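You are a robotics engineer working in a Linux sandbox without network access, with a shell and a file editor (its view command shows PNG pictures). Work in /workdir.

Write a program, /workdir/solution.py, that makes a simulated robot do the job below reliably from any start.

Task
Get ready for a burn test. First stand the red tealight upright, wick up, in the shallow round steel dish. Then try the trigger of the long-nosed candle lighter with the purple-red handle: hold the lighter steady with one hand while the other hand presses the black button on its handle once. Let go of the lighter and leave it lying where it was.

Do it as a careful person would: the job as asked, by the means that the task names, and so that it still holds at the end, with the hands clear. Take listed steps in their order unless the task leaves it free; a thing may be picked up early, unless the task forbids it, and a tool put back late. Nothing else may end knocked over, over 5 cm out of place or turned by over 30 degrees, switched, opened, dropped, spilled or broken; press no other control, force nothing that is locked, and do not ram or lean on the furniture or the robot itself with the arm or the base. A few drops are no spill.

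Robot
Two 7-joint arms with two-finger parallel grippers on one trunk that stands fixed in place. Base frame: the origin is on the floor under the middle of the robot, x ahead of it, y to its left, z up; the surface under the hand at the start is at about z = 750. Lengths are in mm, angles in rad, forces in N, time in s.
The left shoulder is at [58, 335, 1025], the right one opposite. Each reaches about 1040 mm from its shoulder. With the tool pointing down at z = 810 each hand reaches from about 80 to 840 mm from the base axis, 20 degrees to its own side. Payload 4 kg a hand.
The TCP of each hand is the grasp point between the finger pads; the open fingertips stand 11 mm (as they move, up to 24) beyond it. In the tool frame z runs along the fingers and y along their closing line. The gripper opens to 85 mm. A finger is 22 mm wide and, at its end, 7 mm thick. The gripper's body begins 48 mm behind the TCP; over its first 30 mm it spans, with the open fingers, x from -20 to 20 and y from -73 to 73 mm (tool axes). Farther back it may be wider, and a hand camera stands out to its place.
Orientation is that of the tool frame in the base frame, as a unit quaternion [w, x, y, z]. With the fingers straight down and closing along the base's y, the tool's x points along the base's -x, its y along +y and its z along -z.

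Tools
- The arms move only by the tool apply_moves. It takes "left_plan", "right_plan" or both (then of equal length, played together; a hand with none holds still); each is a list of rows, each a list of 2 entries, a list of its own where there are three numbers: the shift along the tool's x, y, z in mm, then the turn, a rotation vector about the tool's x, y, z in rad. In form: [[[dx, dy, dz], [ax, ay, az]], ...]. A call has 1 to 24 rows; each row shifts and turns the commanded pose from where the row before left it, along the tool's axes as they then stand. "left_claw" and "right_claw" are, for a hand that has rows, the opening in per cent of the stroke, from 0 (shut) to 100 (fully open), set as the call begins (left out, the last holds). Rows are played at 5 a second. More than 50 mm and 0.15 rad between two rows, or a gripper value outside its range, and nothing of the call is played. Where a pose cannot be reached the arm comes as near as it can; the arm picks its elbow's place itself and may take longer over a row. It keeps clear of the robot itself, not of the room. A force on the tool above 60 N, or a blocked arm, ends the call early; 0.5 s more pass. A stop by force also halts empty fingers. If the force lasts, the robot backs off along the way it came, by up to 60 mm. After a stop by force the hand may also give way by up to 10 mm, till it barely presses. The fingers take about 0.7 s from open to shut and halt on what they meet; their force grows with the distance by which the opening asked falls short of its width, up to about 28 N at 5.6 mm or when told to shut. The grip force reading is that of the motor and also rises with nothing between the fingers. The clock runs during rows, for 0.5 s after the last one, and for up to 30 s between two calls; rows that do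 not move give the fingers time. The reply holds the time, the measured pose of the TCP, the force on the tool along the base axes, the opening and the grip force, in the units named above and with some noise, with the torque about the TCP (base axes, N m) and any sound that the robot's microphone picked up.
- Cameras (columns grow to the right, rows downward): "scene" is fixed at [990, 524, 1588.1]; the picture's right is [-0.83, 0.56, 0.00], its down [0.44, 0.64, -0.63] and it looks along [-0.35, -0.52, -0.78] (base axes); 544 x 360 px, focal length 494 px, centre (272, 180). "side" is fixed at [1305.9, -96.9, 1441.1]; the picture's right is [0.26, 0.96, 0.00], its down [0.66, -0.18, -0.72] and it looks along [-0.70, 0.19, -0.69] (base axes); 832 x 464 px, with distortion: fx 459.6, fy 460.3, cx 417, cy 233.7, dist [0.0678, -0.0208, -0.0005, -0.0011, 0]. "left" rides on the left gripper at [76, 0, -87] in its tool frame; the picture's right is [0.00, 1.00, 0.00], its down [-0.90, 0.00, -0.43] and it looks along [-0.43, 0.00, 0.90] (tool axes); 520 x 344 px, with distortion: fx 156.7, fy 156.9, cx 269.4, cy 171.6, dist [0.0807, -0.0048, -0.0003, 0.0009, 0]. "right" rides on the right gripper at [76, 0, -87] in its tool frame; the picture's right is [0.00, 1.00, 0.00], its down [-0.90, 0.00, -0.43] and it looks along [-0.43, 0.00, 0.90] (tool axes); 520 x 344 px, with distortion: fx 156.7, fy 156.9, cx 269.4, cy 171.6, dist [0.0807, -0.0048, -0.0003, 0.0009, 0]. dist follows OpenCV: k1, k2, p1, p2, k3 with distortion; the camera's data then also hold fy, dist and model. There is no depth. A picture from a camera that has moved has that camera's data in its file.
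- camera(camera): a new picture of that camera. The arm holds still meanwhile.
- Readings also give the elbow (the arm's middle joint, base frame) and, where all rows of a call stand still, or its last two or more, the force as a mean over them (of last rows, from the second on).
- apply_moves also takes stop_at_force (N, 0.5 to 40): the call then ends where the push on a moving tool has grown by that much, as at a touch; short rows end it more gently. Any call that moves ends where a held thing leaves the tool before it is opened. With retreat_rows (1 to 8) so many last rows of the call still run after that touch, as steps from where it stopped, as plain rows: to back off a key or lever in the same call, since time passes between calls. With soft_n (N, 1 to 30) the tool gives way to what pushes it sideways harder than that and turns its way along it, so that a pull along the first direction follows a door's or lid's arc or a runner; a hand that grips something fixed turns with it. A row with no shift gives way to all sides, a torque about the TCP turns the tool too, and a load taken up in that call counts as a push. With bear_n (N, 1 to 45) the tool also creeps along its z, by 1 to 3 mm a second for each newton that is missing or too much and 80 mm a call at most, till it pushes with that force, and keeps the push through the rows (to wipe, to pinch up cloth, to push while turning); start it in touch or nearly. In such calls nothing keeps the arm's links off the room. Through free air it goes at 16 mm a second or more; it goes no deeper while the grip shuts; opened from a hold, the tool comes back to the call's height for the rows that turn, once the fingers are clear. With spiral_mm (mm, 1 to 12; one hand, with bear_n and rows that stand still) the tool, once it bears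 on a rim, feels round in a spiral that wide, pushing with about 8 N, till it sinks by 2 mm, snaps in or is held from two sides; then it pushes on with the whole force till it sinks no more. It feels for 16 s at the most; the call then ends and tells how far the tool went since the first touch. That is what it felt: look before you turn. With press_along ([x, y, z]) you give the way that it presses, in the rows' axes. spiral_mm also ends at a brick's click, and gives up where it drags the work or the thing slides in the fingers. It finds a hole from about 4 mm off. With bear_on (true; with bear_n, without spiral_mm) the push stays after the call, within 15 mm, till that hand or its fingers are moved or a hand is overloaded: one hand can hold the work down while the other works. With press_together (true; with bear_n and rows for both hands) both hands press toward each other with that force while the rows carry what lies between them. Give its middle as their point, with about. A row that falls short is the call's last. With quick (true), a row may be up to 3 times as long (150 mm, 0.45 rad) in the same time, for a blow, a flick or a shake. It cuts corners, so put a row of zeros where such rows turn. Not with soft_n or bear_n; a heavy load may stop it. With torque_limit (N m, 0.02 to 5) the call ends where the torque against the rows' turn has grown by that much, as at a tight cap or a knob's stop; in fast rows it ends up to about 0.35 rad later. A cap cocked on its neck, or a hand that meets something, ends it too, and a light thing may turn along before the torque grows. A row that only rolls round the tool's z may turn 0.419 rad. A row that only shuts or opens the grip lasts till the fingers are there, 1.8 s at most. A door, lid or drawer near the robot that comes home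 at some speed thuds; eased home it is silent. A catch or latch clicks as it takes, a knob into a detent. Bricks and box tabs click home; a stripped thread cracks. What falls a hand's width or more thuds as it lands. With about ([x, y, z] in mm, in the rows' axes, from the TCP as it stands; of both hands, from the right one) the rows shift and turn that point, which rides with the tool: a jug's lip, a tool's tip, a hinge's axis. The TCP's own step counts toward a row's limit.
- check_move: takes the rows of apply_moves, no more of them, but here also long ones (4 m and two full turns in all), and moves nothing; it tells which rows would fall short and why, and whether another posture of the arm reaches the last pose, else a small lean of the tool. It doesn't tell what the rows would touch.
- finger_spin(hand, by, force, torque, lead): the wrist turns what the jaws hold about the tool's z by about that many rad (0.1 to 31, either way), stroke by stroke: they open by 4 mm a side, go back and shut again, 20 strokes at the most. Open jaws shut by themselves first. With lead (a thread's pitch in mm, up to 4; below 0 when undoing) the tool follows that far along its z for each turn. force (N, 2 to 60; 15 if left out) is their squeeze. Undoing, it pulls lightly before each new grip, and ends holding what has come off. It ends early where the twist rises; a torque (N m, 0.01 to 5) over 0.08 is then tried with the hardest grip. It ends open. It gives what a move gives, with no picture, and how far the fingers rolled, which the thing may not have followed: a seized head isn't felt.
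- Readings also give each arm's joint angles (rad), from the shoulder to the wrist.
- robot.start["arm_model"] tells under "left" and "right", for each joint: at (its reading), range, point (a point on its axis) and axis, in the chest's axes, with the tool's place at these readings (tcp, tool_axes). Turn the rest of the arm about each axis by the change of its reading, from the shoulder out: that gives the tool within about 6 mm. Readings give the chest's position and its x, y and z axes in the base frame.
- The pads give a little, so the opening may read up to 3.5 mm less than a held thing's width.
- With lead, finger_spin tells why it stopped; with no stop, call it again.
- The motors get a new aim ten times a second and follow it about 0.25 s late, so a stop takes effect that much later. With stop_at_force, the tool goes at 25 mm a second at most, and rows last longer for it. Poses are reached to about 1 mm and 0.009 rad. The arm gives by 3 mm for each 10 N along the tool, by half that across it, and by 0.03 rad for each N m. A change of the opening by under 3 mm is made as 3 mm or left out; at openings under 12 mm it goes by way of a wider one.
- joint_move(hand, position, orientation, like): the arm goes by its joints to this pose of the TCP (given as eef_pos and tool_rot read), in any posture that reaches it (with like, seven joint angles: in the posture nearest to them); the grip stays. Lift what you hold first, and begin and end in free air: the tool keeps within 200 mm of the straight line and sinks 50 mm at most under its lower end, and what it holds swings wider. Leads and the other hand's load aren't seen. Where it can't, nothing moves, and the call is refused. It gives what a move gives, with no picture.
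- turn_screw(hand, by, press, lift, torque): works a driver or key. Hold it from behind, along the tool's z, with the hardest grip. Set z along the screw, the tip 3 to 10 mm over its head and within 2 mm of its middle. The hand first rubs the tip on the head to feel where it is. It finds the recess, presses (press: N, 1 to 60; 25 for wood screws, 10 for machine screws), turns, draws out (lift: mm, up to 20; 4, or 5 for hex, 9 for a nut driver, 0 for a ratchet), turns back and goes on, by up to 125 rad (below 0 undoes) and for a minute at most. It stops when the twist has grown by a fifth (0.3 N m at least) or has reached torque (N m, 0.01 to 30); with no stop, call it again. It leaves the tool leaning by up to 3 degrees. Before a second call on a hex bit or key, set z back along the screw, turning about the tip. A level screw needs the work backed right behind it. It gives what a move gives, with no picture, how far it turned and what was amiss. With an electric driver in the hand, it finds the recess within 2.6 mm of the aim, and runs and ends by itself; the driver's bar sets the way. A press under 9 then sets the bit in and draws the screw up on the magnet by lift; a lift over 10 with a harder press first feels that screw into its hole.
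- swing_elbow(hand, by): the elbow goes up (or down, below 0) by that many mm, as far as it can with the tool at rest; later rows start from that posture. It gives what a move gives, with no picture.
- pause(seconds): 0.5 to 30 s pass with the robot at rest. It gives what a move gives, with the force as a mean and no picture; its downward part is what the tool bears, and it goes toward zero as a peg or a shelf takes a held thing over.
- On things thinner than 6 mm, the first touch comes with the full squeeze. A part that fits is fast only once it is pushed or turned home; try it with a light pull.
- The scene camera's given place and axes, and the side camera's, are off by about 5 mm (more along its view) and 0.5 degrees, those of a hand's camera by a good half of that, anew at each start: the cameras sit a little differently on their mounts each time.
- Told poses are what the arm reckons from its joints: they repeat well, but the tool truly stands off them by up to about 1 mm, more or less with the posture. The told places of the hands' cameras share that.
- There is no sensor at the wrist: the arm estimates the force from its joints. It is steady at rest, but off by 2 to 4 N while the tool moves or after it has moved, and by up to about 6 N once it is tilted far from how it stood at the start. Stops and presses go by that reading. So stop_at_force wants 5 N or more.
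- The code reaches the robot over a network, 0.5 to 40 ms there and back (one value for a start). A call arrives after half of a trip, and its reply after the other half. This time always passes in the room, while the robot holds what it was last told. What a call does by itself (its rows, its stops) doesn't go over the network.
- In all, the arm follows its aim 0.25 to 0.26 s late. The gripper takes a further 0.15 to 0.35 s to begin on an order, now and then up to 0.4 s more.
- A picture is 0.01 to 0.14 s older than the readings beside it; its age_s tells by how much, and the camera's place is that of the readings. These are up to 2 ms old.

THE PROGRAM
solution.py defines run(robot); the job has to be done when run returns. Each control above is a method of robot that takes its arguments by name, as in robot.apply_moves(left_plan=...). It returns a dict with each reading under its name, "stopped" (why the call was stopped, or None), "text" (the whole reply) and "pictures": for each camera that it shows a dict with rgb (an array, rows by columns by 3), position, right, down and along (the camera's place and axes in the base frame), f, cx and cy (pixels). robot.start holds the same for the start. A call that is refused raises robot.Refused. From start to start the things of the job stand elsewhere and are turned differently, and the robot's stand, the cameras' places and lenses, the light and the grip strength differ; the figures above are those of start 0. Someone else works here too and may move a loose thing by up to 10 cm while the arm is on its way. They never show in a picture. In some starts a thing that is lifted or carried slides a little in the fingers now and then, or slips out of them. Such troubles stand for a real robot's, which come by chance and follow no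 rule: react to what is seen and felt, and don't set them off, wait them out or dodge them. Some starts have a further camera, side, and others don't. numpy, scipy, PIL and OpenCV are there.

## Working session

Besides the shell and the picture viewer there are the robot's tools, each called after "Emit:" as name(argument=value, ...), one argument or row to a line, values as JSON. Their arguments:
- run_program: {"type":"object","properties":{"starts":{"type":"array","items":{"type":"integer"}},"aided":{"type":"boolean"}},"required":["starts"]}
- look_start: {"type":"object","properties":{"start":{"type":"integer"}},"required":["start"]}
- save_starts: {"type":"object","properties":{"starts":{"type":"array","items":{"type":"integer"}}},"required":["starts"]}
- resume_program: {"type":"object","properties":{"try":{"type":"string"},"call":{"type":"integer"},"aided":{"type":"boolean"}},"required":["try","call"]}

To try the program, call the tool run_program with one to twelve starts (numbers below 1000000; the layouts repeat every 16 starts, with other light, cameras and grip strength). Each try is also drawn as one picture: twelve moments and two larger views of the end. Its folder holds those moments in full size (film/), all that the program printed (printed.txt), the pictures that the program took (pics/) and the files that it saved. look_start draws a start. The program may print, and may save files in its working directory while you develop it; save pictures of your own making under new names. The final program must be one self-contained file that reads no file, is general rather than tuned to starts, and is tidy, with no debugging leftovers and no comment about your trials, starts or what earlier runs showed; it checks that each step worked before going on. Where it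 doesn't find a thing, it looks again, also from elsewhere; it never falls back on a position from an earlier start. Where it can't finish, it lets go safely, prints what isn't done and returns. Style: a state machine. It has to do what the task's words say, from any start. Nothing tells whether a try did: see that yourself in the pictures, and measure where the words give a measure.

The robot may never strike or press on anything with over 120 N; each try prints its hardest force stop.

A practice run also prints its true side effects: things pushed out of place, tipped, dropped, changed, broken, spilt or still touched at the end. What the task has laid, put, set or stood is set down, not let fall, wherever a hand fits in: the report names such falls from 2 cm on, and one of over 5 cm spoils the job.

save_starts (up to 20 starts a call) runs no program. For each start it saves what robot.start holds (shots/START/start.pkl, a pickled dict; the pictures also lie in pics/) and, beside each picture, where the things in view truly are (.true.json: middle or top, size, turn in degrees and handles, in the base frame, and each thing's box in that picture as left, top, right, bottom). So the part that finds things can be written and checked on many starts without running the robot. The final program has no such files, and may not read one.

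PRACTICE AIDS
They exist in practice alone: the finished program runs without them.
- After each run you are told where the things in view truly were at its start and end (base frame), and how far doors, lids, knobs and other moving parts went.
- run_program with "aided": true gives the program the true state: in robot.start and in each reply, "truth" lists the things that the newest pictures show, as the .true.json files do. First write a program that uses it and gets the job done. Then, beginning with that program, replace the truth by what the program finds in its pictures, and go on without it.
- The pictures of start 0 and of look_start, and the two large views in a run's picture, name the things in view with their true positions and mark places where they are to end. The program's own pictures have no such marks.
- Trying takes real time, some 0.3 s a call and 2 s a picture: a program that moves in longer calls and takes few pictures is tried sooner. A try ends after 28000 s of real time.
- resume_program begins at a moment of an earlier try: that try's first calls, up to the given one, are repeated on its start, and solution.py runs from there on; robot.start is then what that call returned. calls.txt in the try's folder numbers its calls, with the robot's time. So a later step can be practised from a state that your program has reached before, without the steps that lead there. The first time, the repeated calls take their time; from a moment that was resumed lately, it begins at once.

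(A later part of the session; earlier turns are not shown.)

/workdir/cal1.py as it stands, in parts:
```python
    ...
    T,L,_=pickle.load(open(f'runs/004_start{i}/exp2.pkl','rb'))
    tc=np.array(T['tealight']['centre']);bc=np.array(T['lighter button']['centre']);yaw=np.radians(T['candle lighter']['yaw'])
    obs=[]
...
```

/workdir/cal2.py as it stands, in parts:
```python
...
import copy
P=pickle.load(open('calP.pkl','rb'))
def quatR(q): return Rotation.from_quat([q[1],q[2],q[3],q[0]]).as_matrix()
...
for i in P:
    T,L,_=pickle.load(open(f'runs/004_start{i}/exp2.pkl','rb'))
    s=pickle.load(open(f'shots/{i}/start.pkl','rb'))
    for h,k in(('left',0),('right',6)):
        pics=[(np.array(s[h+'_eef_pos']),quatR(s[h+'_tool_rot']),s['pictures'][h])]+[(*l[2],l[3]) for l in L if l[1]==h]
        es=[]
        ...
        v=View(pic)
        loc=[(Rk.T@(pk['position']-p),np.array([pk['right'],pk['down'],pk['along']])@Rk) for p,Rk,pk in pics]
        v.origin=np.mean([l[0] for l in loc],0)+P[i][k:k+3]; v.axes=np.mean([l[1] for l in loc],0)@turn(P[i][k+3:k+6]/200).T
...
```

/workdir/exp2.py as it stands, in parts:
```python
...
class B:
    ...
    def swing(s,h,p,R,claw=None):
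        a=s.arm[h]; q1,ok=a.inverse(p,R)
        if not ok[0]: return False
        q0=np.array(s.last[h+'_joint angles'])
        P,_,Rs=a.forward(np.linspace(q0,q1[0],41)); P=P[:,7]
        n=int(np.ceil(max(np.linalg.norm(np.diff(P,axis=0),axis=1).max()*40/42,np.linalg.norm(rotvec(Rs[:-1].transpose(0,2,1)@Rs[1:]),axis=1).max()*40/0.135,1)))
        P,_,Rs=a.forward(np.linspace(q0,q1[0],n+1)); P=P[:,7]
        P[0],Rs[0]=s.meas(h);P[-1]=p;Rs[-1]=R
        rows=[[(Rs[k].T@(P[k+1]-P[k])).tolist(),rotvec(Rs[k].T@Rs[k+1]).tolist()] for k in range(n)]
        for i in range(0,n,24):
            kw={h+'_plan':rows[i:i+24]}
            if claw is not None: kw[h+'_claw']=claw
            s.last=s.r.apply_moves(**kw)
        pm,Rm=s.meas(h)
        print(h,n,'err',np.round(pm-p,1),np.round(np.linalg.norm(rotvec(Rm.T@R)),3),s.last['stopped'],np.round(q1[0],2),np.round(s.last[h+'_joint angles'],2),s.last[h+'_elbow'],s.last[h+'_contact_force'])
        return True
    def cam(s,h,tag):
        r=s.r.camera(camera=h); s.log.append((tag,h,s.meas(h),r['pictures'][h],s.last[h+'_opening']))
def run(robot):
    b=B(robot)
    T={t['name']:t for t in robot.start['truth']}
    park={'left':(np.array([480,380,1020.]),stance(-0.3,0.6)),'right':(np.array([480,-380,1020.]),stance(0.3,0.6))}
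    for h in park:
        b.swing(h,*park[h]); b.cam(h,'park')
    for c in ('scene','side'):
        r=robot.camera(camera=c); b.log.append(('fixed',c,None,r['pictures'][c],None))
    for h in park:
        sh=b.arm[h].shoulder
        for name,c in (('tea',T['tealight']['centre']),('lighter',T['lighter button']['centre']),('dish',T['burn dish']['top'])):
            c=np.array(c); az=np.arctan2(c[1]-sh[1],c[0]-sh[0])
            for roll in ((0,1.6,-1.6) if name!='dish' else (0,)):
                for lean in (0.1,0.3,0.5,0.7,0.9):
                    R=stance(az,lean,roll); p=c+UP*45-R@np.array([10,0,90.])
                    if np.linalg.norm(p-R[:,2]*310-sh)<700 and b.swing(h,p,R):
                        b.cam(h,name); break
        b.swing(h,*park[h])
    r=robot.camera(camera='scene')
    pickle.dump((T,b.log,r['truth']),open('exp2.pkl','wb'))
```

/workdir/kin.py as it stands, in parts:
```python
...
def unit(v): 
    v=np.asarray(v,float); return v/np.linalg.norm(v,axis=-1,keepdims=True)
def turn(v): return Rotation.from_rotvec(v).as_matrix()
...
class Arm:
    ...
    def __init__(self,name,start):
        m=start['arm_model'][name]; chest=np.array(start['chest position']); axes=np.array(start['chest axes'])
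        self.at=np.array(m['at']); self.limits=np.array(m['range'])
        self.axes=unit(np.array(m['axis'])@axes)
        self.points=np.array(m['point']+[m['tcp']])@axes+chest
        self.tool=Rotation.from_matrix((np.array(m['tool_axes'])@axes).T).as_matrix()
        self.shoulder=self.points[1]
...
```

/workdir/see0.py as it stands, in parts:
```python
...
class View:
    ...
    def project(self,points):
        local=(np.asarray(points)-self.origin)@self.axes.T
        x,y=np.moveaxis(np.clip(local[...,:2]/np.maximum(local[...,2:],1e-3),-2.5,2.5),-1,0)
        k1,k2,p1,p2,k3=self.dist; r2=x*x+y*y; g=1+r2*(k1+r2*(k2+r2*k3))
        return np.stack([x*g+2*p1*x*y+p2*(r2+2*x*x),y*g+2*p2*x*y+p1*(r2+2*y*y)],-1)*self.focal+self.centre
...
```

View /workdir/v/m1.png

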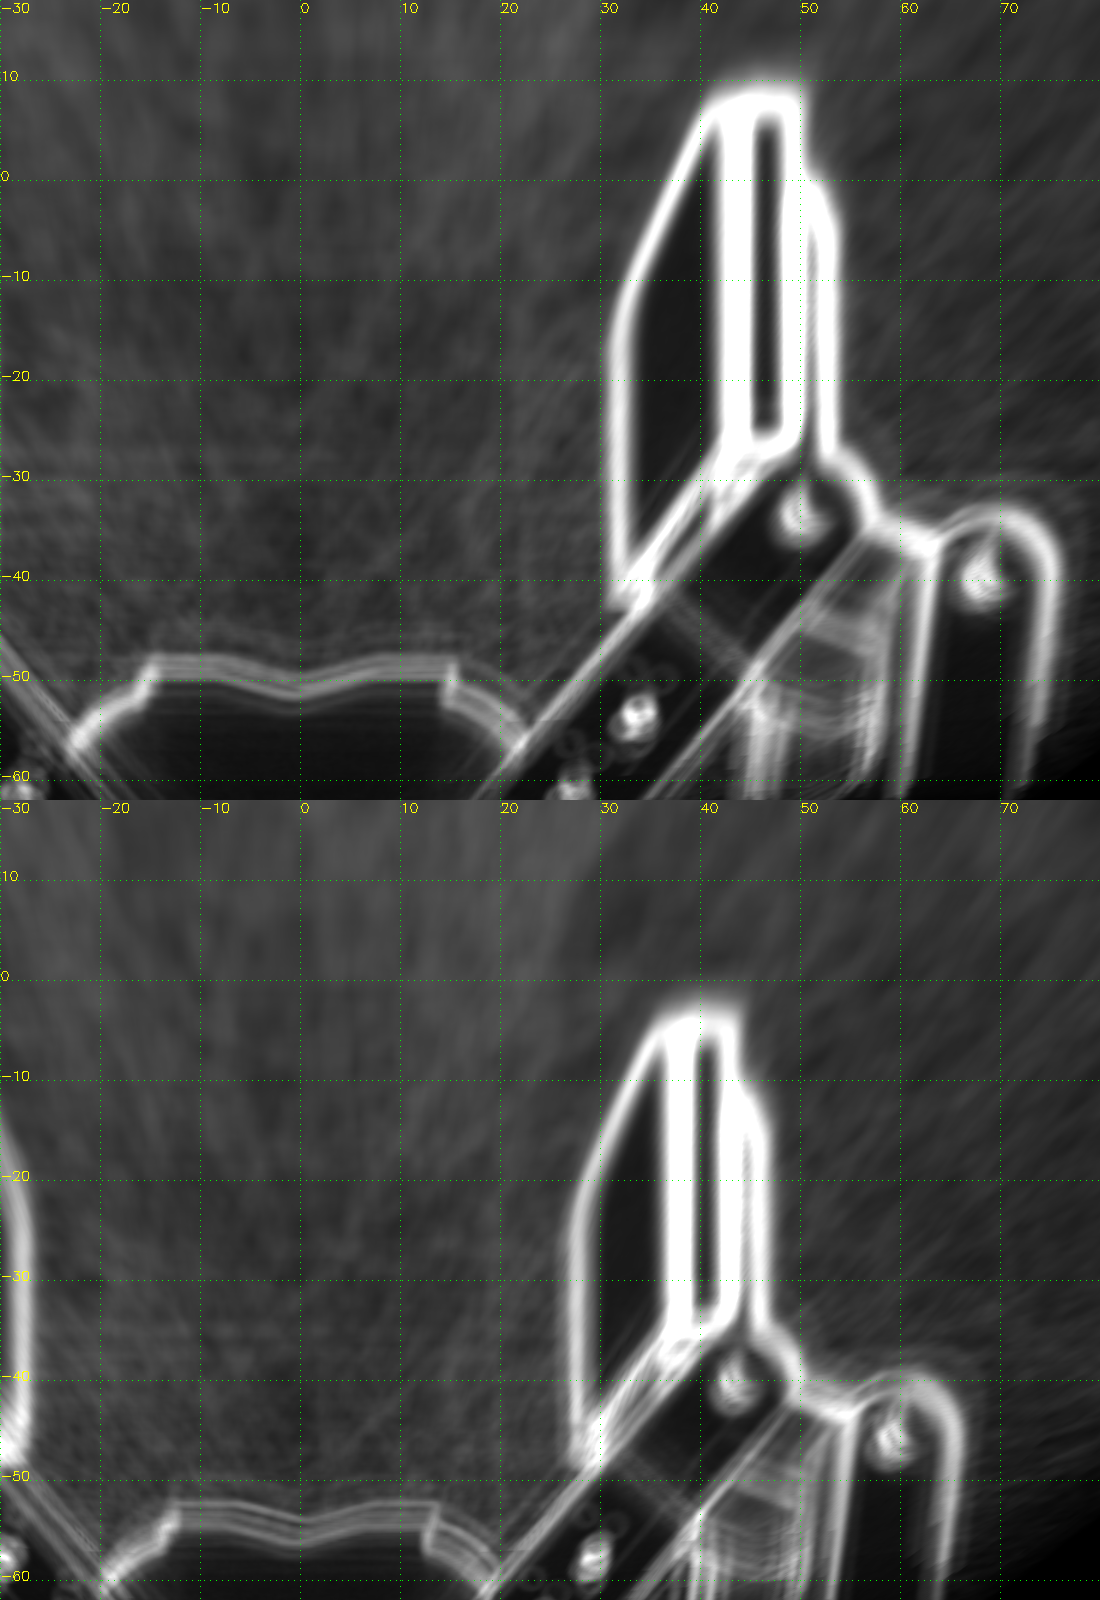

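```bash
cd /workdir; cat > cal3.py <<'E'
from see0 import *
import copy,time
P=pickle.load(open('calP.pkl','rb'))
def quatR(q): return Rotation.from_quat([q[1],q[2],q[3],q[0]]).as_matrix()
OUT=np.array([
 [(-11,42.6,-22),(-11,42.6,7)],[(-9,42.6,9),(9,42.6,9)],[(11,43.5,8.7),(11,48.5,8.7)],[(7,55.7,-22),(7,55.7,0)],
 [(11,0,-50.7),(11,7,-49)],[(11,7,-49),(11,14,-49)],[(11,15.5,-52),(11,21,-55.5)],[(11,23,-55.7),(11,31,-45)],
 [(11,53,-28.3),(11,57,-33)],[(11,66,-33.7),(11,72,-34)],[(11,75,-39),(11,74,-50)]],float)
def edges(pic):
    g=cv2.GaussianBlur(np.log(pic['rgb'].mean(2).astype(np.float32)/255+0.08),(0,0),0.8)
    return np.dstack([cv2.Sobel(g,-1,1,0),cv2.Sobel(g,-1,0,1)])/8
def fit(pics,OUT):
    pos,R,pic=pics[0]
    v=View(pic); v.origin=R.T@(v.origin-pos); v.axes=v.axes@R
    seg=np.vstack([OUT,OUT*[1,-1,1]])
    pts=seg[:,:1]+(seg[:,1:]-seg[:,:1])*np.linspace(0,1,6)[:,None]
    d=unit(v.project(seg[:,1])-v.project(seg[:,0]))
    maps=[np.mean([np.tanh(np.abs(edges(p)@[dd[1],-dd[0]])/0.08) for _,_,p in pics],0).astype(np.float32) for dd in d]
    best=np.zeros(3)
    for span,n in((13,27),(1.5,13)):
        g=best+np.array(list(itertools.product(np.linspace(-span,span,n),repeat=3)))
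        sc=0
        for m,p in zip(maps,pts):
            uv=v.project(p-g[:,None]).astype(np.float32)
            sc=sc+cv2.remap(m,uv[...,0],uv[...,1],cv2.INTER_LINEAR).mean(1)/len(maps)
        best=g[sc.argmax()]
        if span>5: second=sc[np.linalg.norm(g-best,axis=1)>3].max()
    return best,sc.max(),second
if __name__=='__main__':
  D=[]
  for i in P:
    T,L,_=pickle.load(open(f'runs/004_start{i}/exp2.pkl','rb'))
    s=pickle.load(open(f'shots/{i}/start.pkl','rb'))
    for h,k in(('left',0),('right',6)):
        pics=[(np.array(s[h+'_eef_pos']),quatR(s[h+'_tool_rot']),s['pictures'][h])]+[(*l[2],l[3]) for l in L if l[1]==h]
        t=time.time();a=fit(pics[:1],OUT);t=time.time()-t;b=fit(pics[:2],OUT)
        # error of the direction to a point just ahead of the fingers
        o=np.array([76,0,-87.]);X=np.array([0,0,50.])
        seen=turn(P[i][k+3:k+6]/200).T@(X-o-P[i][k:k+3]);ray=unit(seen)
        e=o+b[0]+ray*np.linalg.norm(X-o-b[0])-X
        D.append(e)
        print(i,h[0],P[i][k:k+3].round(1),a[0],np.round(a[1:],2),b[0],np.round(b[1:],2),e.round(1),round(t,1))
  print(np.mean(D,0),np.std(D,0))
E
python3 cal3.py
```

```text
0 l [-2.   1.3  3. ] [-3.    2.25  3.25] [0.77 0.57] [-3.    2.25  3.25] [0.7  0.53] [-0.7  0.3 -0.4] 0.4
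0 r [ 3.9 -0.5 -3.3] [ 3.75  1.   -2.  ] [0.81 0.64] [ 4.    1.   -2.25] [0.75 0.61] [-0.3  0.6 -0.2] 0.4
1 l [-0.4 -0.  -1.6] [-1.75  0.25 -1.25] [0.84 0.67] [-1.75  0.5  -1.25] [0.72 0.57] [-0.9  0.3 -0.5] 0.4
1 r [ 3.8  2.7 -1.4] [ 3.25  2.75 -2.  ] [0.82 0.68] [ 3.25  2.5  -2.25] [0.73 0.55] [-1.2 -0.3 -0.7] 0.4
2 l [ 0.6 -0.9  0.1] [-0.5 -1.5 -2. ] [0.85 0.68] [-0.5  -1.5  -2.25] [0.77 0.62] [-2.2 -0.7 -1.2] 0.4
2 r [ 2.9  0.9 -2.2] [ 3.25  1.5  -1.  ] [0.81 0.62] [ 3.25  1.25 -1.  ] [0.74 0.54] [0.1 1.  0.1] 0.4
3 l [-1.7  1.5  6.6] [-1.5   1.5   5.75] [0.81 0.6 ] [-1.75  1.5   5.75] [0.74 0.58] [-0.9  0.4 -0.5] 0.4
3 r [-0.3 -3.7  0. ] [-0.5  -3.    1.25] [0.79 0.58] [-0.5  -3.    1.25] [0.72 0.53] [0.5 0.4 0.3] 0.4
4 l [0.3 1.3 3.5] [-0.25  0.75  2.5 ] [0.83 0.62] [-0.25  1.25  2.5 ] [0.75 0.58] [-0.9 -0.2 -0.5] 0.4
4 r [ 5.2  1.8 -1.7] [ 6.    1.25 -2.  ] [0.85 0.65] [ 5.75  1.5  -1.75] [0.76 0.58] [-0.1 -0.4 -0.1] 0.4
5 l [ 0.8  0.4 -2.1] [ 0.75  0.75 -0.75] [0.82 0.62] [ 0.75  0.75 -1.  ] [0.74 0.54] [-0.1  0.5 -0.1] 0.4
5 r [ 0.2 -0.8  9.9] [ 0.75 -1.75  9.75] [0.72 0.6 ] [ 1.   -1.75  9.5 ] [0.67 0.49] [ 0.1 -1.   0.1] 0.4
7 l [-3.6  0.9  1.3] [-4.75  1.    1.75] [0.84 0.68] [-4.75  1.25  1.75] [0.75 0.54] [-0.5  0.3 -0.2] 0.4
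7 r [-3.3  1.9  6.6] [-3.5   1.75  5.5 ] [0.78 0.59] [-3.5   1.75  5.25] [0.72 0.56] [-0.9  0.2 -0.5] 0.4
8 l [ 0.9  3.2 -0.8] [0.  4.  2.5] [0.86 0.66] [0.  4.  2.5] [0.77 0.61] [0.5 0.8 0.3] 0.4
8 r [ 3.  -1.6  0. ] [ 2.25 -0.75  2.5 ] [0.82 0.65] [ 2.   -1.5   2.75] [0.74 0.54] [0.  0.4 0. ] 0.4
9 l [-6.1 -0.8  0.6] [-5.25 -1.5  -0.25] [0.82 0.64] [-5.25 -1.75 -0.5 ] [0.73 0.53] [ 0.2 -0.7  0.1] 0.4
9 r [-0.7 -0.5  4.1] [ 1.   -0.75 -0.5 ] [0.83 0.6 ] [ 1.   -0.75 -0.75] [0.73 0.57] [-1.4 -0.1 -0.8] 0.4
13 l [ 1.  -0.9  0.3] [-0.75 -0.25  2.25] [0.79 0.63] [-0.5   0.    1.75] [0.72 0.54] [-0.4  1.1 -0.2] 0.4
13 r [ 3.2  2.9 -2.2] [ 3.    3.25 -1.25] [0.8  0.63] [ 3.  3. -1.] [0.74 0.59] [0.1 0.4 0. ] 0.4
[-0.44236895  0.15914869 -0.24498116] [0.66456745 0.542991   0.37232707]
```

```bash
cd /workdir; mkdir -p src; cat > src/1_base.py <<'E'
"""Stand the red tealight in the steel dish, then try the candle lighter's trigger once.

The program is a state machine (class Job). Below it lie three layers: the geometry of the
arms and hands, the finding of things in pictures, and the choice of hand poses.
Lengths are in mm, angles in rad and forces in N; places are in the base frame.
"""
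import itertools
from collections import Counter, namedtuple

import cv2
import numpy as np
from scipy import ndimage
from scipy.optimize import least_squares
from scipy.spatial.transform import Rotation

HANDS = ("left", "right")
OTHER = {"left": "right", "right": "left"}
UP = np.array([0.0, 0.0, 1.0])

TABLE = 750.0                                   # height of the work top
AREA = ((440.0, -560.0), (1140.0, 560.0))       # the part of it that is searched
WALL = 545.0                                    # the arms stay to the right of this y

TEALIGHT_RADIUS, TEALIGHT_FACE = 19.0, 14.0     # the face is the red wax, above the foot
DISH_RADIUS, DISH_RIM, DISH_FLOOR = 55.5, 14.0, 4.0
BUTT, FRONT, NOSE = -86.0, 24.0, 119.0          # along the lighter, from its button
HANDLE_WIDTH, HANDLE_HEIGHT = 25.0, 26.0
BUTTON_RADIUS, BUTTON_TOP = 6.0, 32.0

STROKE = 85.0
TEALIGHT_GAP, HANDLE_GAP = 58.0, 48.0           # openings with which the fingers approach
TIP_CLEARANCE = 3.0                             # of gripping fingertips over the thing's foot


# ---------------------------------------------------------------- geometry

def unit(vector):
    vector = np.asarray(vector, float)
    return vector / np.linalg.norm(vector, axis=-1, keepdims=True)


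def distance(a, b):
    """Distance in plan."""
    return float(np.hypot(a[0] - b[0], a[1] - b[1]))


def turn(vector):
    return Rotation.from_rotvec(vector).as_matrix()


def turn_between(a, b):
    """The rotation vector, in the axes of a, that turns a into b."""
    return Rotation.from_matrix(a.T @ b).as_rotvec()


def heading(angle):
    return np.array([np.cos(angle), np.sin(angle), 0.0])


def bearing(vector):
    return float(np.arctan2(vector[1], vector[0]))


def wrapped(angle):
    return (angle + np.pi) % (2 * np.pi) - np.pi


def lattice(*axes):
    return np.stack(np.meshgrid(*axes, indexing="ij"), -1)


def ring(radius, height, count=16):
    angles = np.arange(count) * 2 * np.pi / count
    return np.c_[radius * np.cos(angles), radius * np.sin(angles), np.full(count, height)]


def off_segment(points, a, b):
    """Distance of points from the segment a-b."""
    along = np.clip((points - a) @ (b - a) / max((b - a) @ (b - a), 1e-9), 0, 1)
    return np.linalg.norm(points - a - along[..., None] * (b - a), axis=-1)


def stance(azimuth, lean, roll=0.0):
    """Tool axes with the fingers tipped from straight down toward an azimuth.

    Without roll the fingers close level and the hand's camera is on the upper side.
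    """
    return turn(UP * azimuth) @ turn([0, np.pi - lean, 0]) @ turn(UP * (roll + np.pi))


class Pose(namedtuple("Pose", "pos rot")):
    def shifted(self, by):
        return Pose(self.pos + by, self.rot)

    def withdrawn(self, up, back=0.0):
        """Raised, and drawn back along the fingers."""
        return self.shifted(UP * up - self.rot[:, 2] * back)

    def place(self, local):
        return self.pos + local @ self.rot.T

    def local(self, points):
        return (points - self.pos) @ self.rot

    def toward(self, goal, share):
        swing = turn(turn_between(self.rot, goal.rot) * share)
        return Pose(self.pos + (goal.pos - self.pos) * share, self.rot @ swing)

    def line_to(self, goal, step):
        """Poses on the straight way to the goal, each within one row of the one before."""
        angle = np.linalg.norm(turn_between(self.rot, goal.rot))
        count = int(np.ceil(max(np.linalg.norm(goal.pos - self.pos) / step, angle / 0.14, 1)))
        return [self.toward(goal, (k + 1) / count) for k in range(count)]


class Lighter(namedtuple("Lighter", "foot yaw")):
    """foot is the point of the table under the button; yaw points along the nose."""

    def at(self, along, height=0.0):
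        return self.foot + heading(self.yaw) * along + UP * height

    def offset_from(self, other):
        return max(distance(self.at(end), other.at(end)) for end in (BUTT, FRONT))


def tip_reach(opening):
    """How far the fingertips stand beyond the TCP; they swing forward as they shut."""
    return float(np.sqrt(57.0 ** 2 - (opening / 2 - 6.5) ** 2) - 33.1)


def fingertips_at(point, azimuth, lean, roll, opening):
    """The pose that has the fingertips' lowest edge level with the point and their end over it."""
    half = 11.0 if abs(np.cos(roll)) > 0.5 else 7.0
    edge = point - heading(azimuth) * half * max(0.0, 1 - lean / 0.7)
    from_tcp = stance(azimuth, lean) @ [-half, 0, tip_reach(opening)]
    return Pose(edge - from_tcp, stance(azimuth, lean, roll))


class Shape:
    """The hand at one opening, as boxes in the tool frame."""

    def __init__(self, opening):
        gap, tip = opening / 2, tip_reach(opening)
        wide = max(66.0, gap + 33)
        finger = [((-11, gap, tip - 38), (11, gap + 7.5, tip)),
                  ((-8, gap, tip - 38), (8, gap + 14, tip - 8)),
                  ((-14, gap - 8, tip - 56), (14, gap + 33, tip - 38)),
                  ((-20, gap - 20, tip - 72), (20, (gap + wide) / 2 + 19, tip - 56))]
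        mirrored = [((lo[0], -hi[1], lo[2]), (hi[0], -lo[1], hi[2])) for lo, hi in finger]
        body = [((-20, -wide, -92), (20, wide, -48)),
                ((-58, -20, -122), (-20, 20, -68)),
                ((35, -15, -120), (102, 15, -80)),
                ((30, -48, -170), (92, 48, -132))]
        self.boxes = np.array(finger + mirrored + body, float)
        self.parts = [self.edges(lo, hi) for lo, hi in self.boxes]
        self.points = np.vstack(self.parts)

    @staticmethod
    def edges(lo, hi):
        points = lattice(*[np.linspace(a, b, int((b - a) / 16) + 2) for a, b in zip(lo, hi)])
        return points[(np.isclose(points, lo) | np.isclose(points, hi)).sum(-1) >= 2]


class Body:
    """A hand and its arm at one place: the hand's boxes and a chain of balls."""

    def __init__(self, pose, shape, joints):
        self.pose, self.shape = pose, shape
        self.points = pose.place(shape.points)
        shoulder, elbow, wrist = joints[1], joints[3], joints[5]
        self.balls = np.vstack([np.linspace(pose.place(np.array([0, 0, -112.0])), wrist, 9),
                                np.linspace(wrist, elbow, 8), np.linspace(elbow, shoulder, 8)])
        self.radii = np.r_[42.0, 44.0, [48.0] * 5, 55.0, 66.0, [66.0] * 16]

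    def gap_to(self, points, radii=0.0):
        """Least distance from this body to balls; below zero where they overlap."""
        local = self.pose.local(points)[:, None]
        beyond = np.maximum(self.shape.boxes[:, 0] - local, local - self.shape.boxes[:, 1])
        boxes = np.linalg.norm(np.maximum(beyond, 0), axis=2) + np.minimum(beyond.max(2), 0)
        balls = np.linalg.norm(points[:, None] - self.balls, axis=2) - self.radii
        return float((np.minimum(boxes.min(1), balls.min(1)) - radii).min())

    def clearance(self, other, enough=-np.inf):
        """Least distance to another body; the search ends once it is under `enough`."""
        least = np.inf
        for body, points, radii in ((self, other.balls, other.radii), (other, self.balls, self.radii),
                                    (self, other.points, 0.0), (other, self.points, 0.0)):
            least = min(least, body.gap_to(points, radii))
            if least < enough:
                break
        return least

    def leftmost(self):
        return max(self.points[:, 1].max(), (self.balls[:, 1] + self.radii).max())


class Arm:
    """Kinematics of one arm, for many postures at a time."""

    EASY = np.array([0.0, 0.9, -0.2, 1.2, 0.0, 1.0, 0.0])

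    def __init__(self, hand, start):
        model = start["arm_model"][hand]
        chest = np.array(start["chest axes"])
        self.at, self.limits = np.array(model["at"]), np.array(model["range"])
        self.axes = unit(np.array(model["axis"]) @ chest)
        self.points = np.array(model["point"] + [model["tcp"]]) @ chest + start["chest position"]
        self.tool = Rotation.from_matrix((np.array(model["tool_axes"]) @ chest).T).as_matrix()
        self.shoulder = self.points[1]

    def forward(self, angles):
        """The joints' points with the TCP last, the joints' axes, and the tool's axes."""
        angles = np.atleast_2d(angles)
        rot = np.tile(np.eye(3), (len(angles), 1, 1))
        points, axes = [np.tile(self.points[0], (len(angles), 1))], []
        for j in range(7):
            axes.append(rot @ self.axes[j])
            rot = rot @ turn(np.outer(angles[:, j] - self.at[j], self.axes[j]))
            points.append(points[-1] + rot @ (self.points[j + 1] - self.points[j]))
        return np.stack(points, 1), np.stack(axes, 1), rot @ self.tool

    def inverse(self, poses):
        """Elbow-up postures for the poses: angles, joint points, and which are well in reach."""
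        pos, rot = np.array([p.pos for p in poses]), np.array([p.rot for p in poses])
        angles = np.tile(self.EASY, (len(poses), 1))
        for _ in range(30):
            points, axes, tool = self.forward(angles)
            fingers = tool[:, None, :, 2]
            error = np.c_[(pos - points[:, 7]) / 300, np.cross(tool[:, :, 2], rot[:, :, 2]),
                          0.05 * (self.EASY[2] - angles[:, 2])]
            effect = np.concatenate([np.cross(axes, points[:, 7:] - points[:, :7]) / 300,
                                     axes - fingers * (axes * fingers).sum(2, keepdims=True),
                                     np.zeros((len(poses), 7, 1))], 2)
            effect[:, 2, 6] = 0.05
            step = np.linalg.solve(effect @ effect.transpose(0, 2, 1) + 1e-3 * np.eye(7),
                                   effect @ error[:, :, None])[:, :, 0]
            angles += step * 0.3 / np.maximum(np.abs(step).max(1, keepdims=True), 0.3)
            angles = np.clip(angles, self.limits[:, 0] + 0.1, self.limits[:, 1] - 0.1)
        points, axes, tool = self.forward(angles)
        roll = np.arctan2((np.cross(tool[:, :, 0], rot[:, :, 0]) * axes[:, 6]).sum(1),
                          (tool[:, :, 0] * rot[:, :, 0]).sum(1))
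        angles[:, 6] = wrapped(angles[:, 6] + roll)
        reached = ((np.linalg.norm(pos - points[:, 7], axis=1) < 1)
                   & ((tool[:, :, 2] * rot[:, :, 2]).sum(1) > 0.9999)
                   & (angles[:, 3] > 0.28) & (np.abs(angles[:, 6]) < self.limits[6, 1] - 0.3))
        return angles, points, reached

    def sweep(self, first, last, shape):
        """The bodies along the even turn of all joints from one posture to another."""
        count = int(np.abs(np.subtract(last, first)).sum() / 0.06) + 2
        points, _, tools = self.forward(np.linspace(first, last, count))
        return [Body(Pose(p[7], tool), shape, p) for p, tool in zip(points, tools)]
E
cat > src/2_see.py <<'E'


# ---------------------------------------------------------------- seeing

# Edges of one side of the open gripper that the hand's own camera sees, in the tool frame.
GRIPPER_EDGES = np.array([
    [(-11, 42.6, -22), (-11, 42.6, 7)], [(-9, 42.6, 9), (9, 42.6, 9)],
    [(11, 43.5, 8.7), (11, 48.5, 8.7)], [(7, 55.7, -22), (7, 55.7, 0)],
    [(11, 0, -50.7), (11, 7, -49)], [(11, 7, -49), (11, 14, -49)],
    [(11, 15.5, -52), (11, 21, -55.5)], [(11, 23, -55.7), (11, 31, -45)],
    [(11, 53, -28.3), (11, 57, -33)], [(11, 66, -33.7), (11, 72, -34)],
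    [(11, 75, -39), (11, 74, -50)]])

Sighting = namedtuple("Sighting", "what quality blur")      # blur: mm to a pixel at the thing


class View:
    """A picture with its camera's geometry and a mask of what the robot itself hides."""

    def __init__(self, picture, shift=0.0, bodies=()):
        self.origin = np.array(picture["position"]) + shift
        self.axes = np.array([picture["right"], picture["down"], picture["along"]])
        self.focal = np.array([picture["f"], picture.get("fy", picture["f"])])
        self.centre = np.array([picture["cx"], picture["cy"]]) - 0.5
        self.dist = np.array(picture.get("dist", np.zeros(5)), float)

        rgb = picture["rgb"].astype(np.float32) / 255
        high, low = rgb.max(2), rgb.min(2)
        neutral = rgb[(high - low < 0.2 * high) & (high > 0.12) & (high < 0.95)]
        if len(neutral):
            rgb /= np.median(neutral / neutral[:, 1:2], axis=0)
        self.rgb = cv2.GaussianBlur(rgb, (0, 0), 0.6)
        self.light = np.log(self.rgb.mean(2) + 0.08)
        r, g, b = cv2.split(self.rgb)
        self.pink = (r - g - 1.5 * np.maximum(g - b, 0)) / (r + 0.15)
        r, g, b = cv2.split(cv2.GaussianBlur(rgb, (0, 0), 1.0))
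        self.hue = 60 * (g - b) / np.maximum(r - np.minimum(g, b), 0.01)
        self.colourful = np.ptp(self.rgb, axis=2) / (self.rgb.max(2) + 0.1)
        self.free = self.unhidden(bodies)

    def unhidden(self, bodies):
        clouds = []
        corners = lattice(*[(-0.75, 0.75)] * 3).reshape(-1, 3)
        for body in bodies:
            parts, balls = body.shape.parts, list(zip(body.balls, body.radii))
            if np.linalg.norm(self.origin - body.pose.pos) < 150:
                parts, balls = parts[:-3], []
            clouds += [body.pose.place(part) for part in parts]
            clouds += [centre + corners * radius for centre, radius in balls]
        mask = np.ones(self.light.shape, np.float32)
        for cloud in clouds:
            cloud = cloud[(cloud - self.origin) @ self.axes[2] > 10]
            if len(cloud) > 2:
                cv2.fillConvexPoly(mask, cv2.convexHull(self.project(cloud).astype(np.int32)), 0)
        return cv2.erode(mask, np.ones((5, 5)), borderValue=0)

    def project(self, points):
        local = (points - self.origin) @ self.axes.T
        flat = np.clip(local[..., :2] / np.maximum(local[..., 2:], 1e-3), -1.9, 1.9)
        x, y = flat[..., 0], flat[..., 1]
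        k1, k2, p1, p2, k3 = self.dist
        r2 = x * x + y * y
        gain = 1 + r2 * (k1 + r2 * (k2 + r2 * k3))
        return np.stack([x * gain + 2 * p1 * x * y + p2 * (r2 + 2 * x * x),
                         y * gain + 2 * p2 * x * y + p1 * (r2 + 2 * y * y)], -1) * self.focal + self.centre

    def onto(self, pixels, height):
        """Where the pixels' rays meet a level plane."""
        flat = ((pixels - self.centre) / self.focal).reshape(-1, 1, 2)
        flat = cv2.undistortPointsIter(flat, np.eye(3), self.dist, None, None, (3, 20, 1e-6))[:, 0]
        rays = np.c_[flat, np.ones(len(flat))] @ self.axes
        return self.origin + rays * (height - self.origin[2]) / np.minimum(rays[:, 2:], -1e-3)

    def read(self, image, pixels):
        return ndimage.map_coordinates(image, [pixels[..., 1], pixels[..., 0]], order=1)

    def sample(self, image, points):
        return self.read(image, self.project(points))

    def blur_at(self, point):
        return float(np.linalg.norm(point - self.origin) / self.focal[0])

    def outlines(self, lowest_hue, highest_hue):
        """The outline of each reddish patch of such a hue, as sub-pixel points."""
        mask = (self.pink > 0.11) & (self.hue > lowest_hue) & (self.hue < highest_hue)
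        labels, _ = ndimage.label(ndimage.binary_closing(mask))
        for label, box in enumerate(ndimage.find_objects(labels), 1):
            box = tuple(slice(max(s.start - 4, 0), s.stop + 4) for s in box)
            patch = labels[box] == label
            if patch.sum() < 20:
                continue
            soft = self.pink[box] * ndimage.binary_dilation(patch, iterations=2)
            fine = cv2.resize(soft, None, fx=3, fy=3) > 0.5 * np.median(soft[patch])
            contours, _ = cv2.findContours(fine.astype(np.uint8), cv2.RETR_LIST, cv2.CHAIN_APPROX_NONE)
            if contours:
                points = (np.vstack(contours)[:, 0] - 1) / 3 + [box[1].start, box[0].start]
                yield points[::len(points) // 200 + 1]


def in_area(point):
    return bool(np.all(point[:2] > AREA[0]) and np.all(point[:2] < AREA[1]))


def outside(pixels, cloud):
    """Signed distance of pixels from the convex outline of a projected solid."""
    hull = cloud[cv2.convexHull(cloud.astype(np.float32), returnPoints=False)[:, 0]]
    edge = np.roll(hull, -1, 0) - hull
    return ((pixels[:, None] - hull) * unit(np.c_[edge[:, 1], -edge[:, 0]] + 1e-9)).sum(2).max(1)


def mount_error(picture, pose):
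    """How far a hand's camera sits from its told place, from how it sees the open gripper."""
    view = View(picture)
    edges = pose.place(np.vstack([GRIPPER_EDGES, GRIPPER_EDGES * [1, -1, 1]]))
    slope = np.dstack([cv2.Sobel(view.light, -1, 1, 0), cv2.Sobel(view.light, -1, 0, 1)]) / 8
    courses = unit(view.project(edges[:, 1]) - view.project(edges[:, 0]))
    contrasts = [np.tanh(np.abs(slope @ [y, -x]) / 0.08) for x, y in courses]
    best = np.zeros(3)
    for span, count in ((13, 27), (1.5, 13)):
        shifts = best + lattice(*[np.linspace(-span, span, count)] * 3).reshape(-1, 3)
        scores = np.mean([view.sample(contrast, np.linspace(a, b, 6) - shifts[:, None]).mean(1)
                          for contrast, (a, b) in zip(contrasts, edges)], 0)
        best = shifts[scores.argmax()]
    return best @ pose.rot, float(scores.max())


def tealights_in(view, foot=TABLE):
    """Red discs that face up, as the face of a tealight that stands at that height does."""
    found = []
    for pixels in view.outlines(-9, 22):
        rim = view.onto(pixels, foot + TEALIGHT_FACE)[:, :2]
        middle = np.r_[rim.mean(0), foot]
        if not in_area(middle) or not 25 < np.ptp(rim, axis=0).max() < 55:
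            continue
        blur = view.blur_at(middle)
        fit = least_squares(
            lambda p: np.r_[np.linalg.norm(rim - p[:2], axis=1) - p[2], p[2] - TEALIGHT_RADIUS],
            [*middle[:2], TEALIGHT_RADIUS], loss="cauchy", f_scale=0.6 * blur)
        spokes = (rim - fit.x[:2])[np.abs(fit.fun[:-1]) < max(1.5, 0.8 * blur)]
        sectors = np.floor(np.arctan2(spokes[:, 1], spokes[:, 0]) * 8 / np.pi)
        quality = len(set(sectors)) / 16
        if quality > 0.5 and abs(fit.x[2] - TEALIGHT_RADIUS) < 2 + 0.7 * blur:
            found.append(Sighting(np.r_[fit.x[:2], foot], quality, blur))
    return found


def rounded_box(low, high, radius):
    steps = [s for s in itertools.product((-1, 0, 1), repeat=3) if any(s)]
    return np.array([np.where(np.greater(corner, 0), np.subtract(high, radius), np.add(low, radius))
                     + radius * unit(step)
                     for corner in itertools.product((-1, 1), repeat=3)
                     for step in steps if min(np.multiply(step, corner)) >= 0])


HANDLE = rounded_box((BUTT, -13, 0), (FRONT, 13, HANDLE_HEIGHT), 6)
BUTTON = np.vstack([ring(BUTTON_RADIUS, HANDLE_HEIGHT), ring(BUTTON_RADIUS, BUTTON_TOP)])


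def fit_lighter(view, pixels, guess):
    """Fit the outline of the handle, less that of its button, to purple outline points."""
    def misfit(p):
        pose = Pose(np.r_[p[:2], TABLE], turn(UP * p[2] / 100))
        return np.maximum(outside(pixels, view.project(pose.place(HANDLE))),
                          -outside(pixels, view.project(pose.place(BUTTON))))

    values = np.r_[guess.foot[:2], guess.yaw * 100]
    for softness in (2.0, 0.6):
        fit = least_squares(misfit, values, loss="cauchy", f_scale=softness, max_nfev=25)
        values = fit.x
    lighter = Lighter(np.r_[values[:2], TABLE], wrapped(values[2] / 100))
    return Sighting(lighter, float(np.mean(np.abs(fit.fun) < 1.2)), view.blur_at(lighter.foot))


def lighters_in(view):
    """Purple handles that are seen whole, each with the gap that its black button leaves."""
    found = []
    for pixels in view.outlines(-55, -3):
        plan = view.onto(pixels, TABLE + 0.6 * HANDLE_HEIGHT)[:, :2]
        centre, sides, angle = cv2.minAreaRect(plan.astype(np.float32))
        middle = np.r_[centre, TABLE]
        if not (in_area(middle) and 85 < max(sides) < 170 and 14 < min(sides) < 70):
            continue
        axis = np.radians(angle) + (np.pi / 2 if sides[1] > sides[0] else 0)
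        fits = [fit_lighter(view, pixels, Lighter(middle - heading(yaw) * (BUTT + FRONT) / 2, yaw))
                for yaw in (axis, axis + np.pi)]
        spots = np.array([fit.what.at(0, BUTTON_TOP - 2) for fit in fits])
        purple = view.sample(view.pink * np.exp(view.light), spots)
        best = fits[purple.argmin()]
        if best.quality > 0.6 and purple.min() < 0.6 * purple.max() and view.sample(view.free, spots).min() > 0.5:
            found.append(best)
    return found


def lighter_near(view, guess):
    """Refine a known place of the lighter, of which the hands may hide a part."""
    pixels = np.vstack([np.empty((0, 2)), *view.outlines(-55, -3)])
    handle = view.project(Pose(guess.foot, turn(UP * guess.yaw)).place(HANDLE))
    pixels = pixels[(outside(pixels, handle) < 12) & (view.read(view.free, pixels) > 0.5)]
    if len(pixels) < 40:
        return None
    fit = fit_lighter(view, pixels, guess)
    spots = np.array([fit.what.at(0, BUTTON_TOP - 2), fit.what.at(12, HANDLE_HEIGHT), fit.what.at(-12, HANDLE_HEIGHT)])
    purple = view.sample(view.pink, spots)
    return fit if fit.quality > 0.6 and purple[0] < 0.4 * purple[1:].max() else None


def dish_in(view, around=None):
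    """The best grey disc of the dish's size with a sharp rim, anywhere or around a point."""
    low, high = np.array(AREA) if around is None else (around[:2] - 200, around[:2] + 200)
    cell = 3.0 if around is None else 2.0
    plan = lattice(np.arange(low[0], high[0], cell), np.arange(low[1], high[1], cell), [TABLE + DISH_RIM])[:, :, 0]
    pixels = view.project(plan)
    free = (view.read(view.free, pixels) > 0.99).astype(np.float32)
    slope = np.dstack(np.gradient(cv2.GaussianBlur(view.read(view.light, pixels), (0, 0), 1.0))) / cell
    steep = np.linalg.norm(slope, axis=2)
    slope /= steep[..., None] + 1e-6
    strength = np.tanh(steep / 0.03) * free

    # An edge counts for the rim as far as it faces the middle: cos of twice the angle between.
    reach = int(DISH_RADIUS / cell) + 4
    spokes = lattice(*[np.arange(-reach, reach + 1) * cell] * 2)
    radius, twice = np.linalg.norm(spokes, axis=2), 2 * np.arctan2(spokes[..., 1], spokes[..., 0])
    rim, floor = np.exp(-0.5 * ((radius - DISH_RADIUS) / 2) ** 2), radius < DISH_RADIUS - 6

    def gather(image, kernel, total):
        return cv2.filter2D(image.astype(np.float32), -1, (kernel / total).astype(np.float32),
                            borderType=cv2.BORDER_CONSTANT)

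    facing = (gather(strength * (slope[..., 0] ** 2 - slope[..., 1] ** 2), rim * np.cos(twice), rim.sum())
              + gather(strength * 2 * slope[..., 0] * slope[..., 1], rim * np.sin(twice), rim.sum()))
    coloured = (view.read(view.colourful, pixels) > 0.2) & (view.read(view.pink, pixels) < 0.05)
    scores = (facing / np.maximum(gather(free, rim, rim.sum()), 0.7)
              - gather(coloured * free, floor, floor.sum()))
    best = np.unravel_index(scores.argmax(), scores.shape)
    middle = np.r_[plan[best][:2], TABLE + DISH_FLOOR]
    return [Sighting(middle, float(scores[best]), view.blur_at(middle))] if scores[best] > 0.4 else []


class Relief:
    """Heights over the table. Space is taken where no view sees bare table through it."""

    CELL, LEVELS = 5.0, np.arange(5.0, 80.0, 10.0)

    def __init__(self, views):
        self.plan = lattice(*[np.arange(a, b, self.CELL) for a, b in zip(*AREA)], [TABLE])[:, :, 0]
        space = self.plan + UP * self.LEVELS[:, None, None, None]
        taken, empty = np.zeros(space.shape[:3], bool), np.zeros(space.shape[:3], bool)
        for view in views:
            pixels = view.project(self.plan)
            seen = view.read(view.free, pixels) > 0.99
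            light = view.read(view.light, pixels)
            usual = cv2.medianBlur(np.uint8(np.clip(light + 2.8, 0, 3) * 85), 25) / 85 - 2.8
            things = seen & ((view.read(view.colourful, pixels) > 0.22) | (np.abs(light - usual) > 0.45))
            things = ndimage.binary_opening(things, np.ones((3, 3)))
            things = ndimage.binary_erosion(ndimage.binary_dilation(things, iterations=4), iterations=2)
            behind = view.origin + (space - view.origin) * (view.origin[2] - TABLE) / (view.origin[2] - space[..., 2:])
            taken |= self.lookup(things, behind)
            empty |= self.lookup(seen & ~things, behind)
        self.height = 10.0 * np.cumprod(taken & ~empty, axis=0).sum(0)

    def lookup(self, grid, points):
        cells = np.round((points[..., :2] - AREA[0]) / self.CELL).astype(int)
        inside = np.all((cells >= 0) & (cells < grid.shape), axis=-1)
        cells = np.where(inside[..., None], cells, 0)
        return grid[cells[..., 0], cells[..., 1]] * inside

    def paint(self, a, b, radius, height):
        """Give a known thing, all within the radius of the segment a-b, its true height."""
        self.height[off_segment(self.plan[..., :2], a[:2], b[:2]) < radius] = height

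    def intrusion(self, points, margin=0.0):
        """How deep the points reach into what stands on the table, with a margin over it."""
        height = self.lookup(self.height, points)
        return float(np.max((TABLE + height + margin - points[..., 2]) * (height > 0), initial=0.0))
E
cat > t_see.py <<'E'
import pickle,json,sys,time
exec(open('src/1_base.py').read()+open('src/2_see.py').read())
def quatR(q): return Rotation.from_quat([q[1],q[2],q[3],q[0]]).as_matrix()
def bodies(s,arms):
    return [Body(Pose(np.array(s[h+'_eef_pos']),quatR(s[h+'_tool_rot'])),Shape(s[h+'_opening']),arms[h].forward(s[h+'_joint angles'])[0][0]) for h in HANDS]
def truth(i):
    T={}
    for c in('scene','side','left','right'):
        try: T.update({t['name']:t for t in json.load(open(f'shots/{i}/pics/000_{c}.true.json'))['things']})
        except FileNotFoundError: pass
    return T
def report(v,T,around=None):
    o=''
    for f in tealights_in(v): o+=' T(%.1f q%.2f)'%(distance(f.what,T['tealight']['centre']),f.quality)
    for f in lighters_in(v): o+=' L(%.1f %.0f q%.2f)'%(distance(f.what.foot,T['lighter button']['centre']),np.degrees(wrapped(f.what.yaw-np.radians(T['candle lighter']['yaw']))),f.quality)
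    for f in dish_in(v,around): o+=' D(%.1f q%.2f)'%(distance(f.what,T['burn dish']['top']),f.quality)
    return o
if __name__=='__main__':
  for i in map(int,sys.argv[1:]):
    s=pickle.load(open(f'shots/{i}/start.pkl','rb'));T=truth(i)
    arms={h:Arm(h,s) for h in HANDS};B=bodies(s,arms);o=f'{i:2d}'
    for c in('scene','side'):
        if c in s['pictures']: o+=' |'+report(View(s['pictures'][c],0,B),T).ljust(48)
    print(o)
E
time python3 t_see.py $(seq 0 19)
```

```text
 0 | T(2.8 q1.00) L(4.2 -0 q0.96) D(4.1 q0.66)       | T(6.8 q1.00) L(6.0 -1 q0.98) D(5.4 q0.73)      
 1 | T(11.5 q1.00) L(5.5 -1 q0.95) D(6.3 q0.90)      | T(3.3 q1.00) L(3.1 -0 q0.91) D(6.3 q0.83)      
 2 | T(1.0 q1.00) L(1.9 0 q0.90) D(0.0 q0.89)        | T(9.6 q1.00) L(8.8 1 q1.00) D(6.0 q0.93)       
 3 | T(20.0 q1.00) L(20.9 1 q0.92) D(20.0 q0.69)     | T(5.6 q1.00) L(5.0 -0 q0.95) D(4.1 q0.67)      
 4 | T(0.7 q1.00) L(3.0 1 q0.98) D(2.8 q0.79)        | T(6.5 q1.00) L(6.8 0 q1.00) D(9.4 q0.68)       
 5 | T(11.2 q1.00) L(11.9 -0 q0.94) D(11.4 q0.92)    | T(2.6 q1.00) L(2.9 0 q0.97) D(7.0 q0.88)       
 6 | T(7.6 q1.00) L(8.7 0 q0.97) D(8.5 q0.81)        | T(7.4 q1.00) L(6.7 0 q0.97) D(3.2 q0.69)       
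 7 | T(10.2 q0.94) L(11.3 0 q0.90) D(9.8 q0.89)      | T(2.5 q1.00) L(0.9 0 q1.00) D(6.1 q0.89)       
 8 | T(4.4 q1.00) L(4.3 4 q0.86) D(6.3 q0.88)        | T(5.7 q1.00) L(4.6 2 q0.88) D(3.2 q0.87)       
 9 | T(13.4 q0.94) L(13.6 -1 q0.91) D(11.4 q0.93)    | T(3.5 q1.00) L(3.7 0 q1.00) D(7.6 q0.88)       
10 | T(9.1 q1.00) L(7.8 0 q0.93) D(8.1 q0.87)        | T(5.7 q1.00) L(5.8 -0 q0.98) D(6.4 q0.84)      
11 | T(8.9 q0.94) L(12.2 1 q0.93) D(9.4 q0.71)       | T(2.6 q0.94) L(3.3 0 q0.99) D(2.2 q0.58)       
12 | T(8.2 q1.00) L(9.9 -1 q0.98) D(4.2 q0.89)       | T(5.7 q1.00) L(4.9 1 q0.99) D(4.2 q0.85)       
13 | T(1.0 q1.00) L(1.5 2 q0.85) D(2.2 q0.82)        | T(1.7 q1.00) L(1.8 0 q0.99) D(2.2 q0.80)       
14 | T(16.9 q1.00) L(18.8 -1 q0.96) D(13.3 q0.92)    | T(2.4 q1.00) L(1.8 0 q0.98) D(3.6 q0.86)       
15 | T(2.7 q1.00) L(3.4 -0 q0.94) D(1.4 q0.82)       | T(8.3 q1.00) L(8.2 -0 q0.95) D(8.1 q0.69)      
16 | T(6.3 q1.00) L(5.8 -3 q0.93) D(4.5 q0.73)       | T(5.9 q1.00) L(6.2 -1 q0.97) D(7.1 q0.73)      
17 | T(6.7 q1.00) L(6.4 -0 q0.99) D(6.1 q0.89)       | T(19.9 q1.00) L(16.8 -1 q0.96) D(17.0 q0.88)   
18 | T(9.1 q1.00) L(7.2 0 q0.95) D(3.0 q0.91)        | T(2.5 q1.00) L(2.1 -0 q0.97) D(3.0 q0.88)      
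19 | T(7.1 q1.00) L(7.2 -0 q0.97) D(6.4 q0.69)       | T(14.3 q1.00) L(13.3 0 q0.94) D(12.8 q0.64)    
real	0m6.632s
user	0m6.449s
sys	0m0.358s
```

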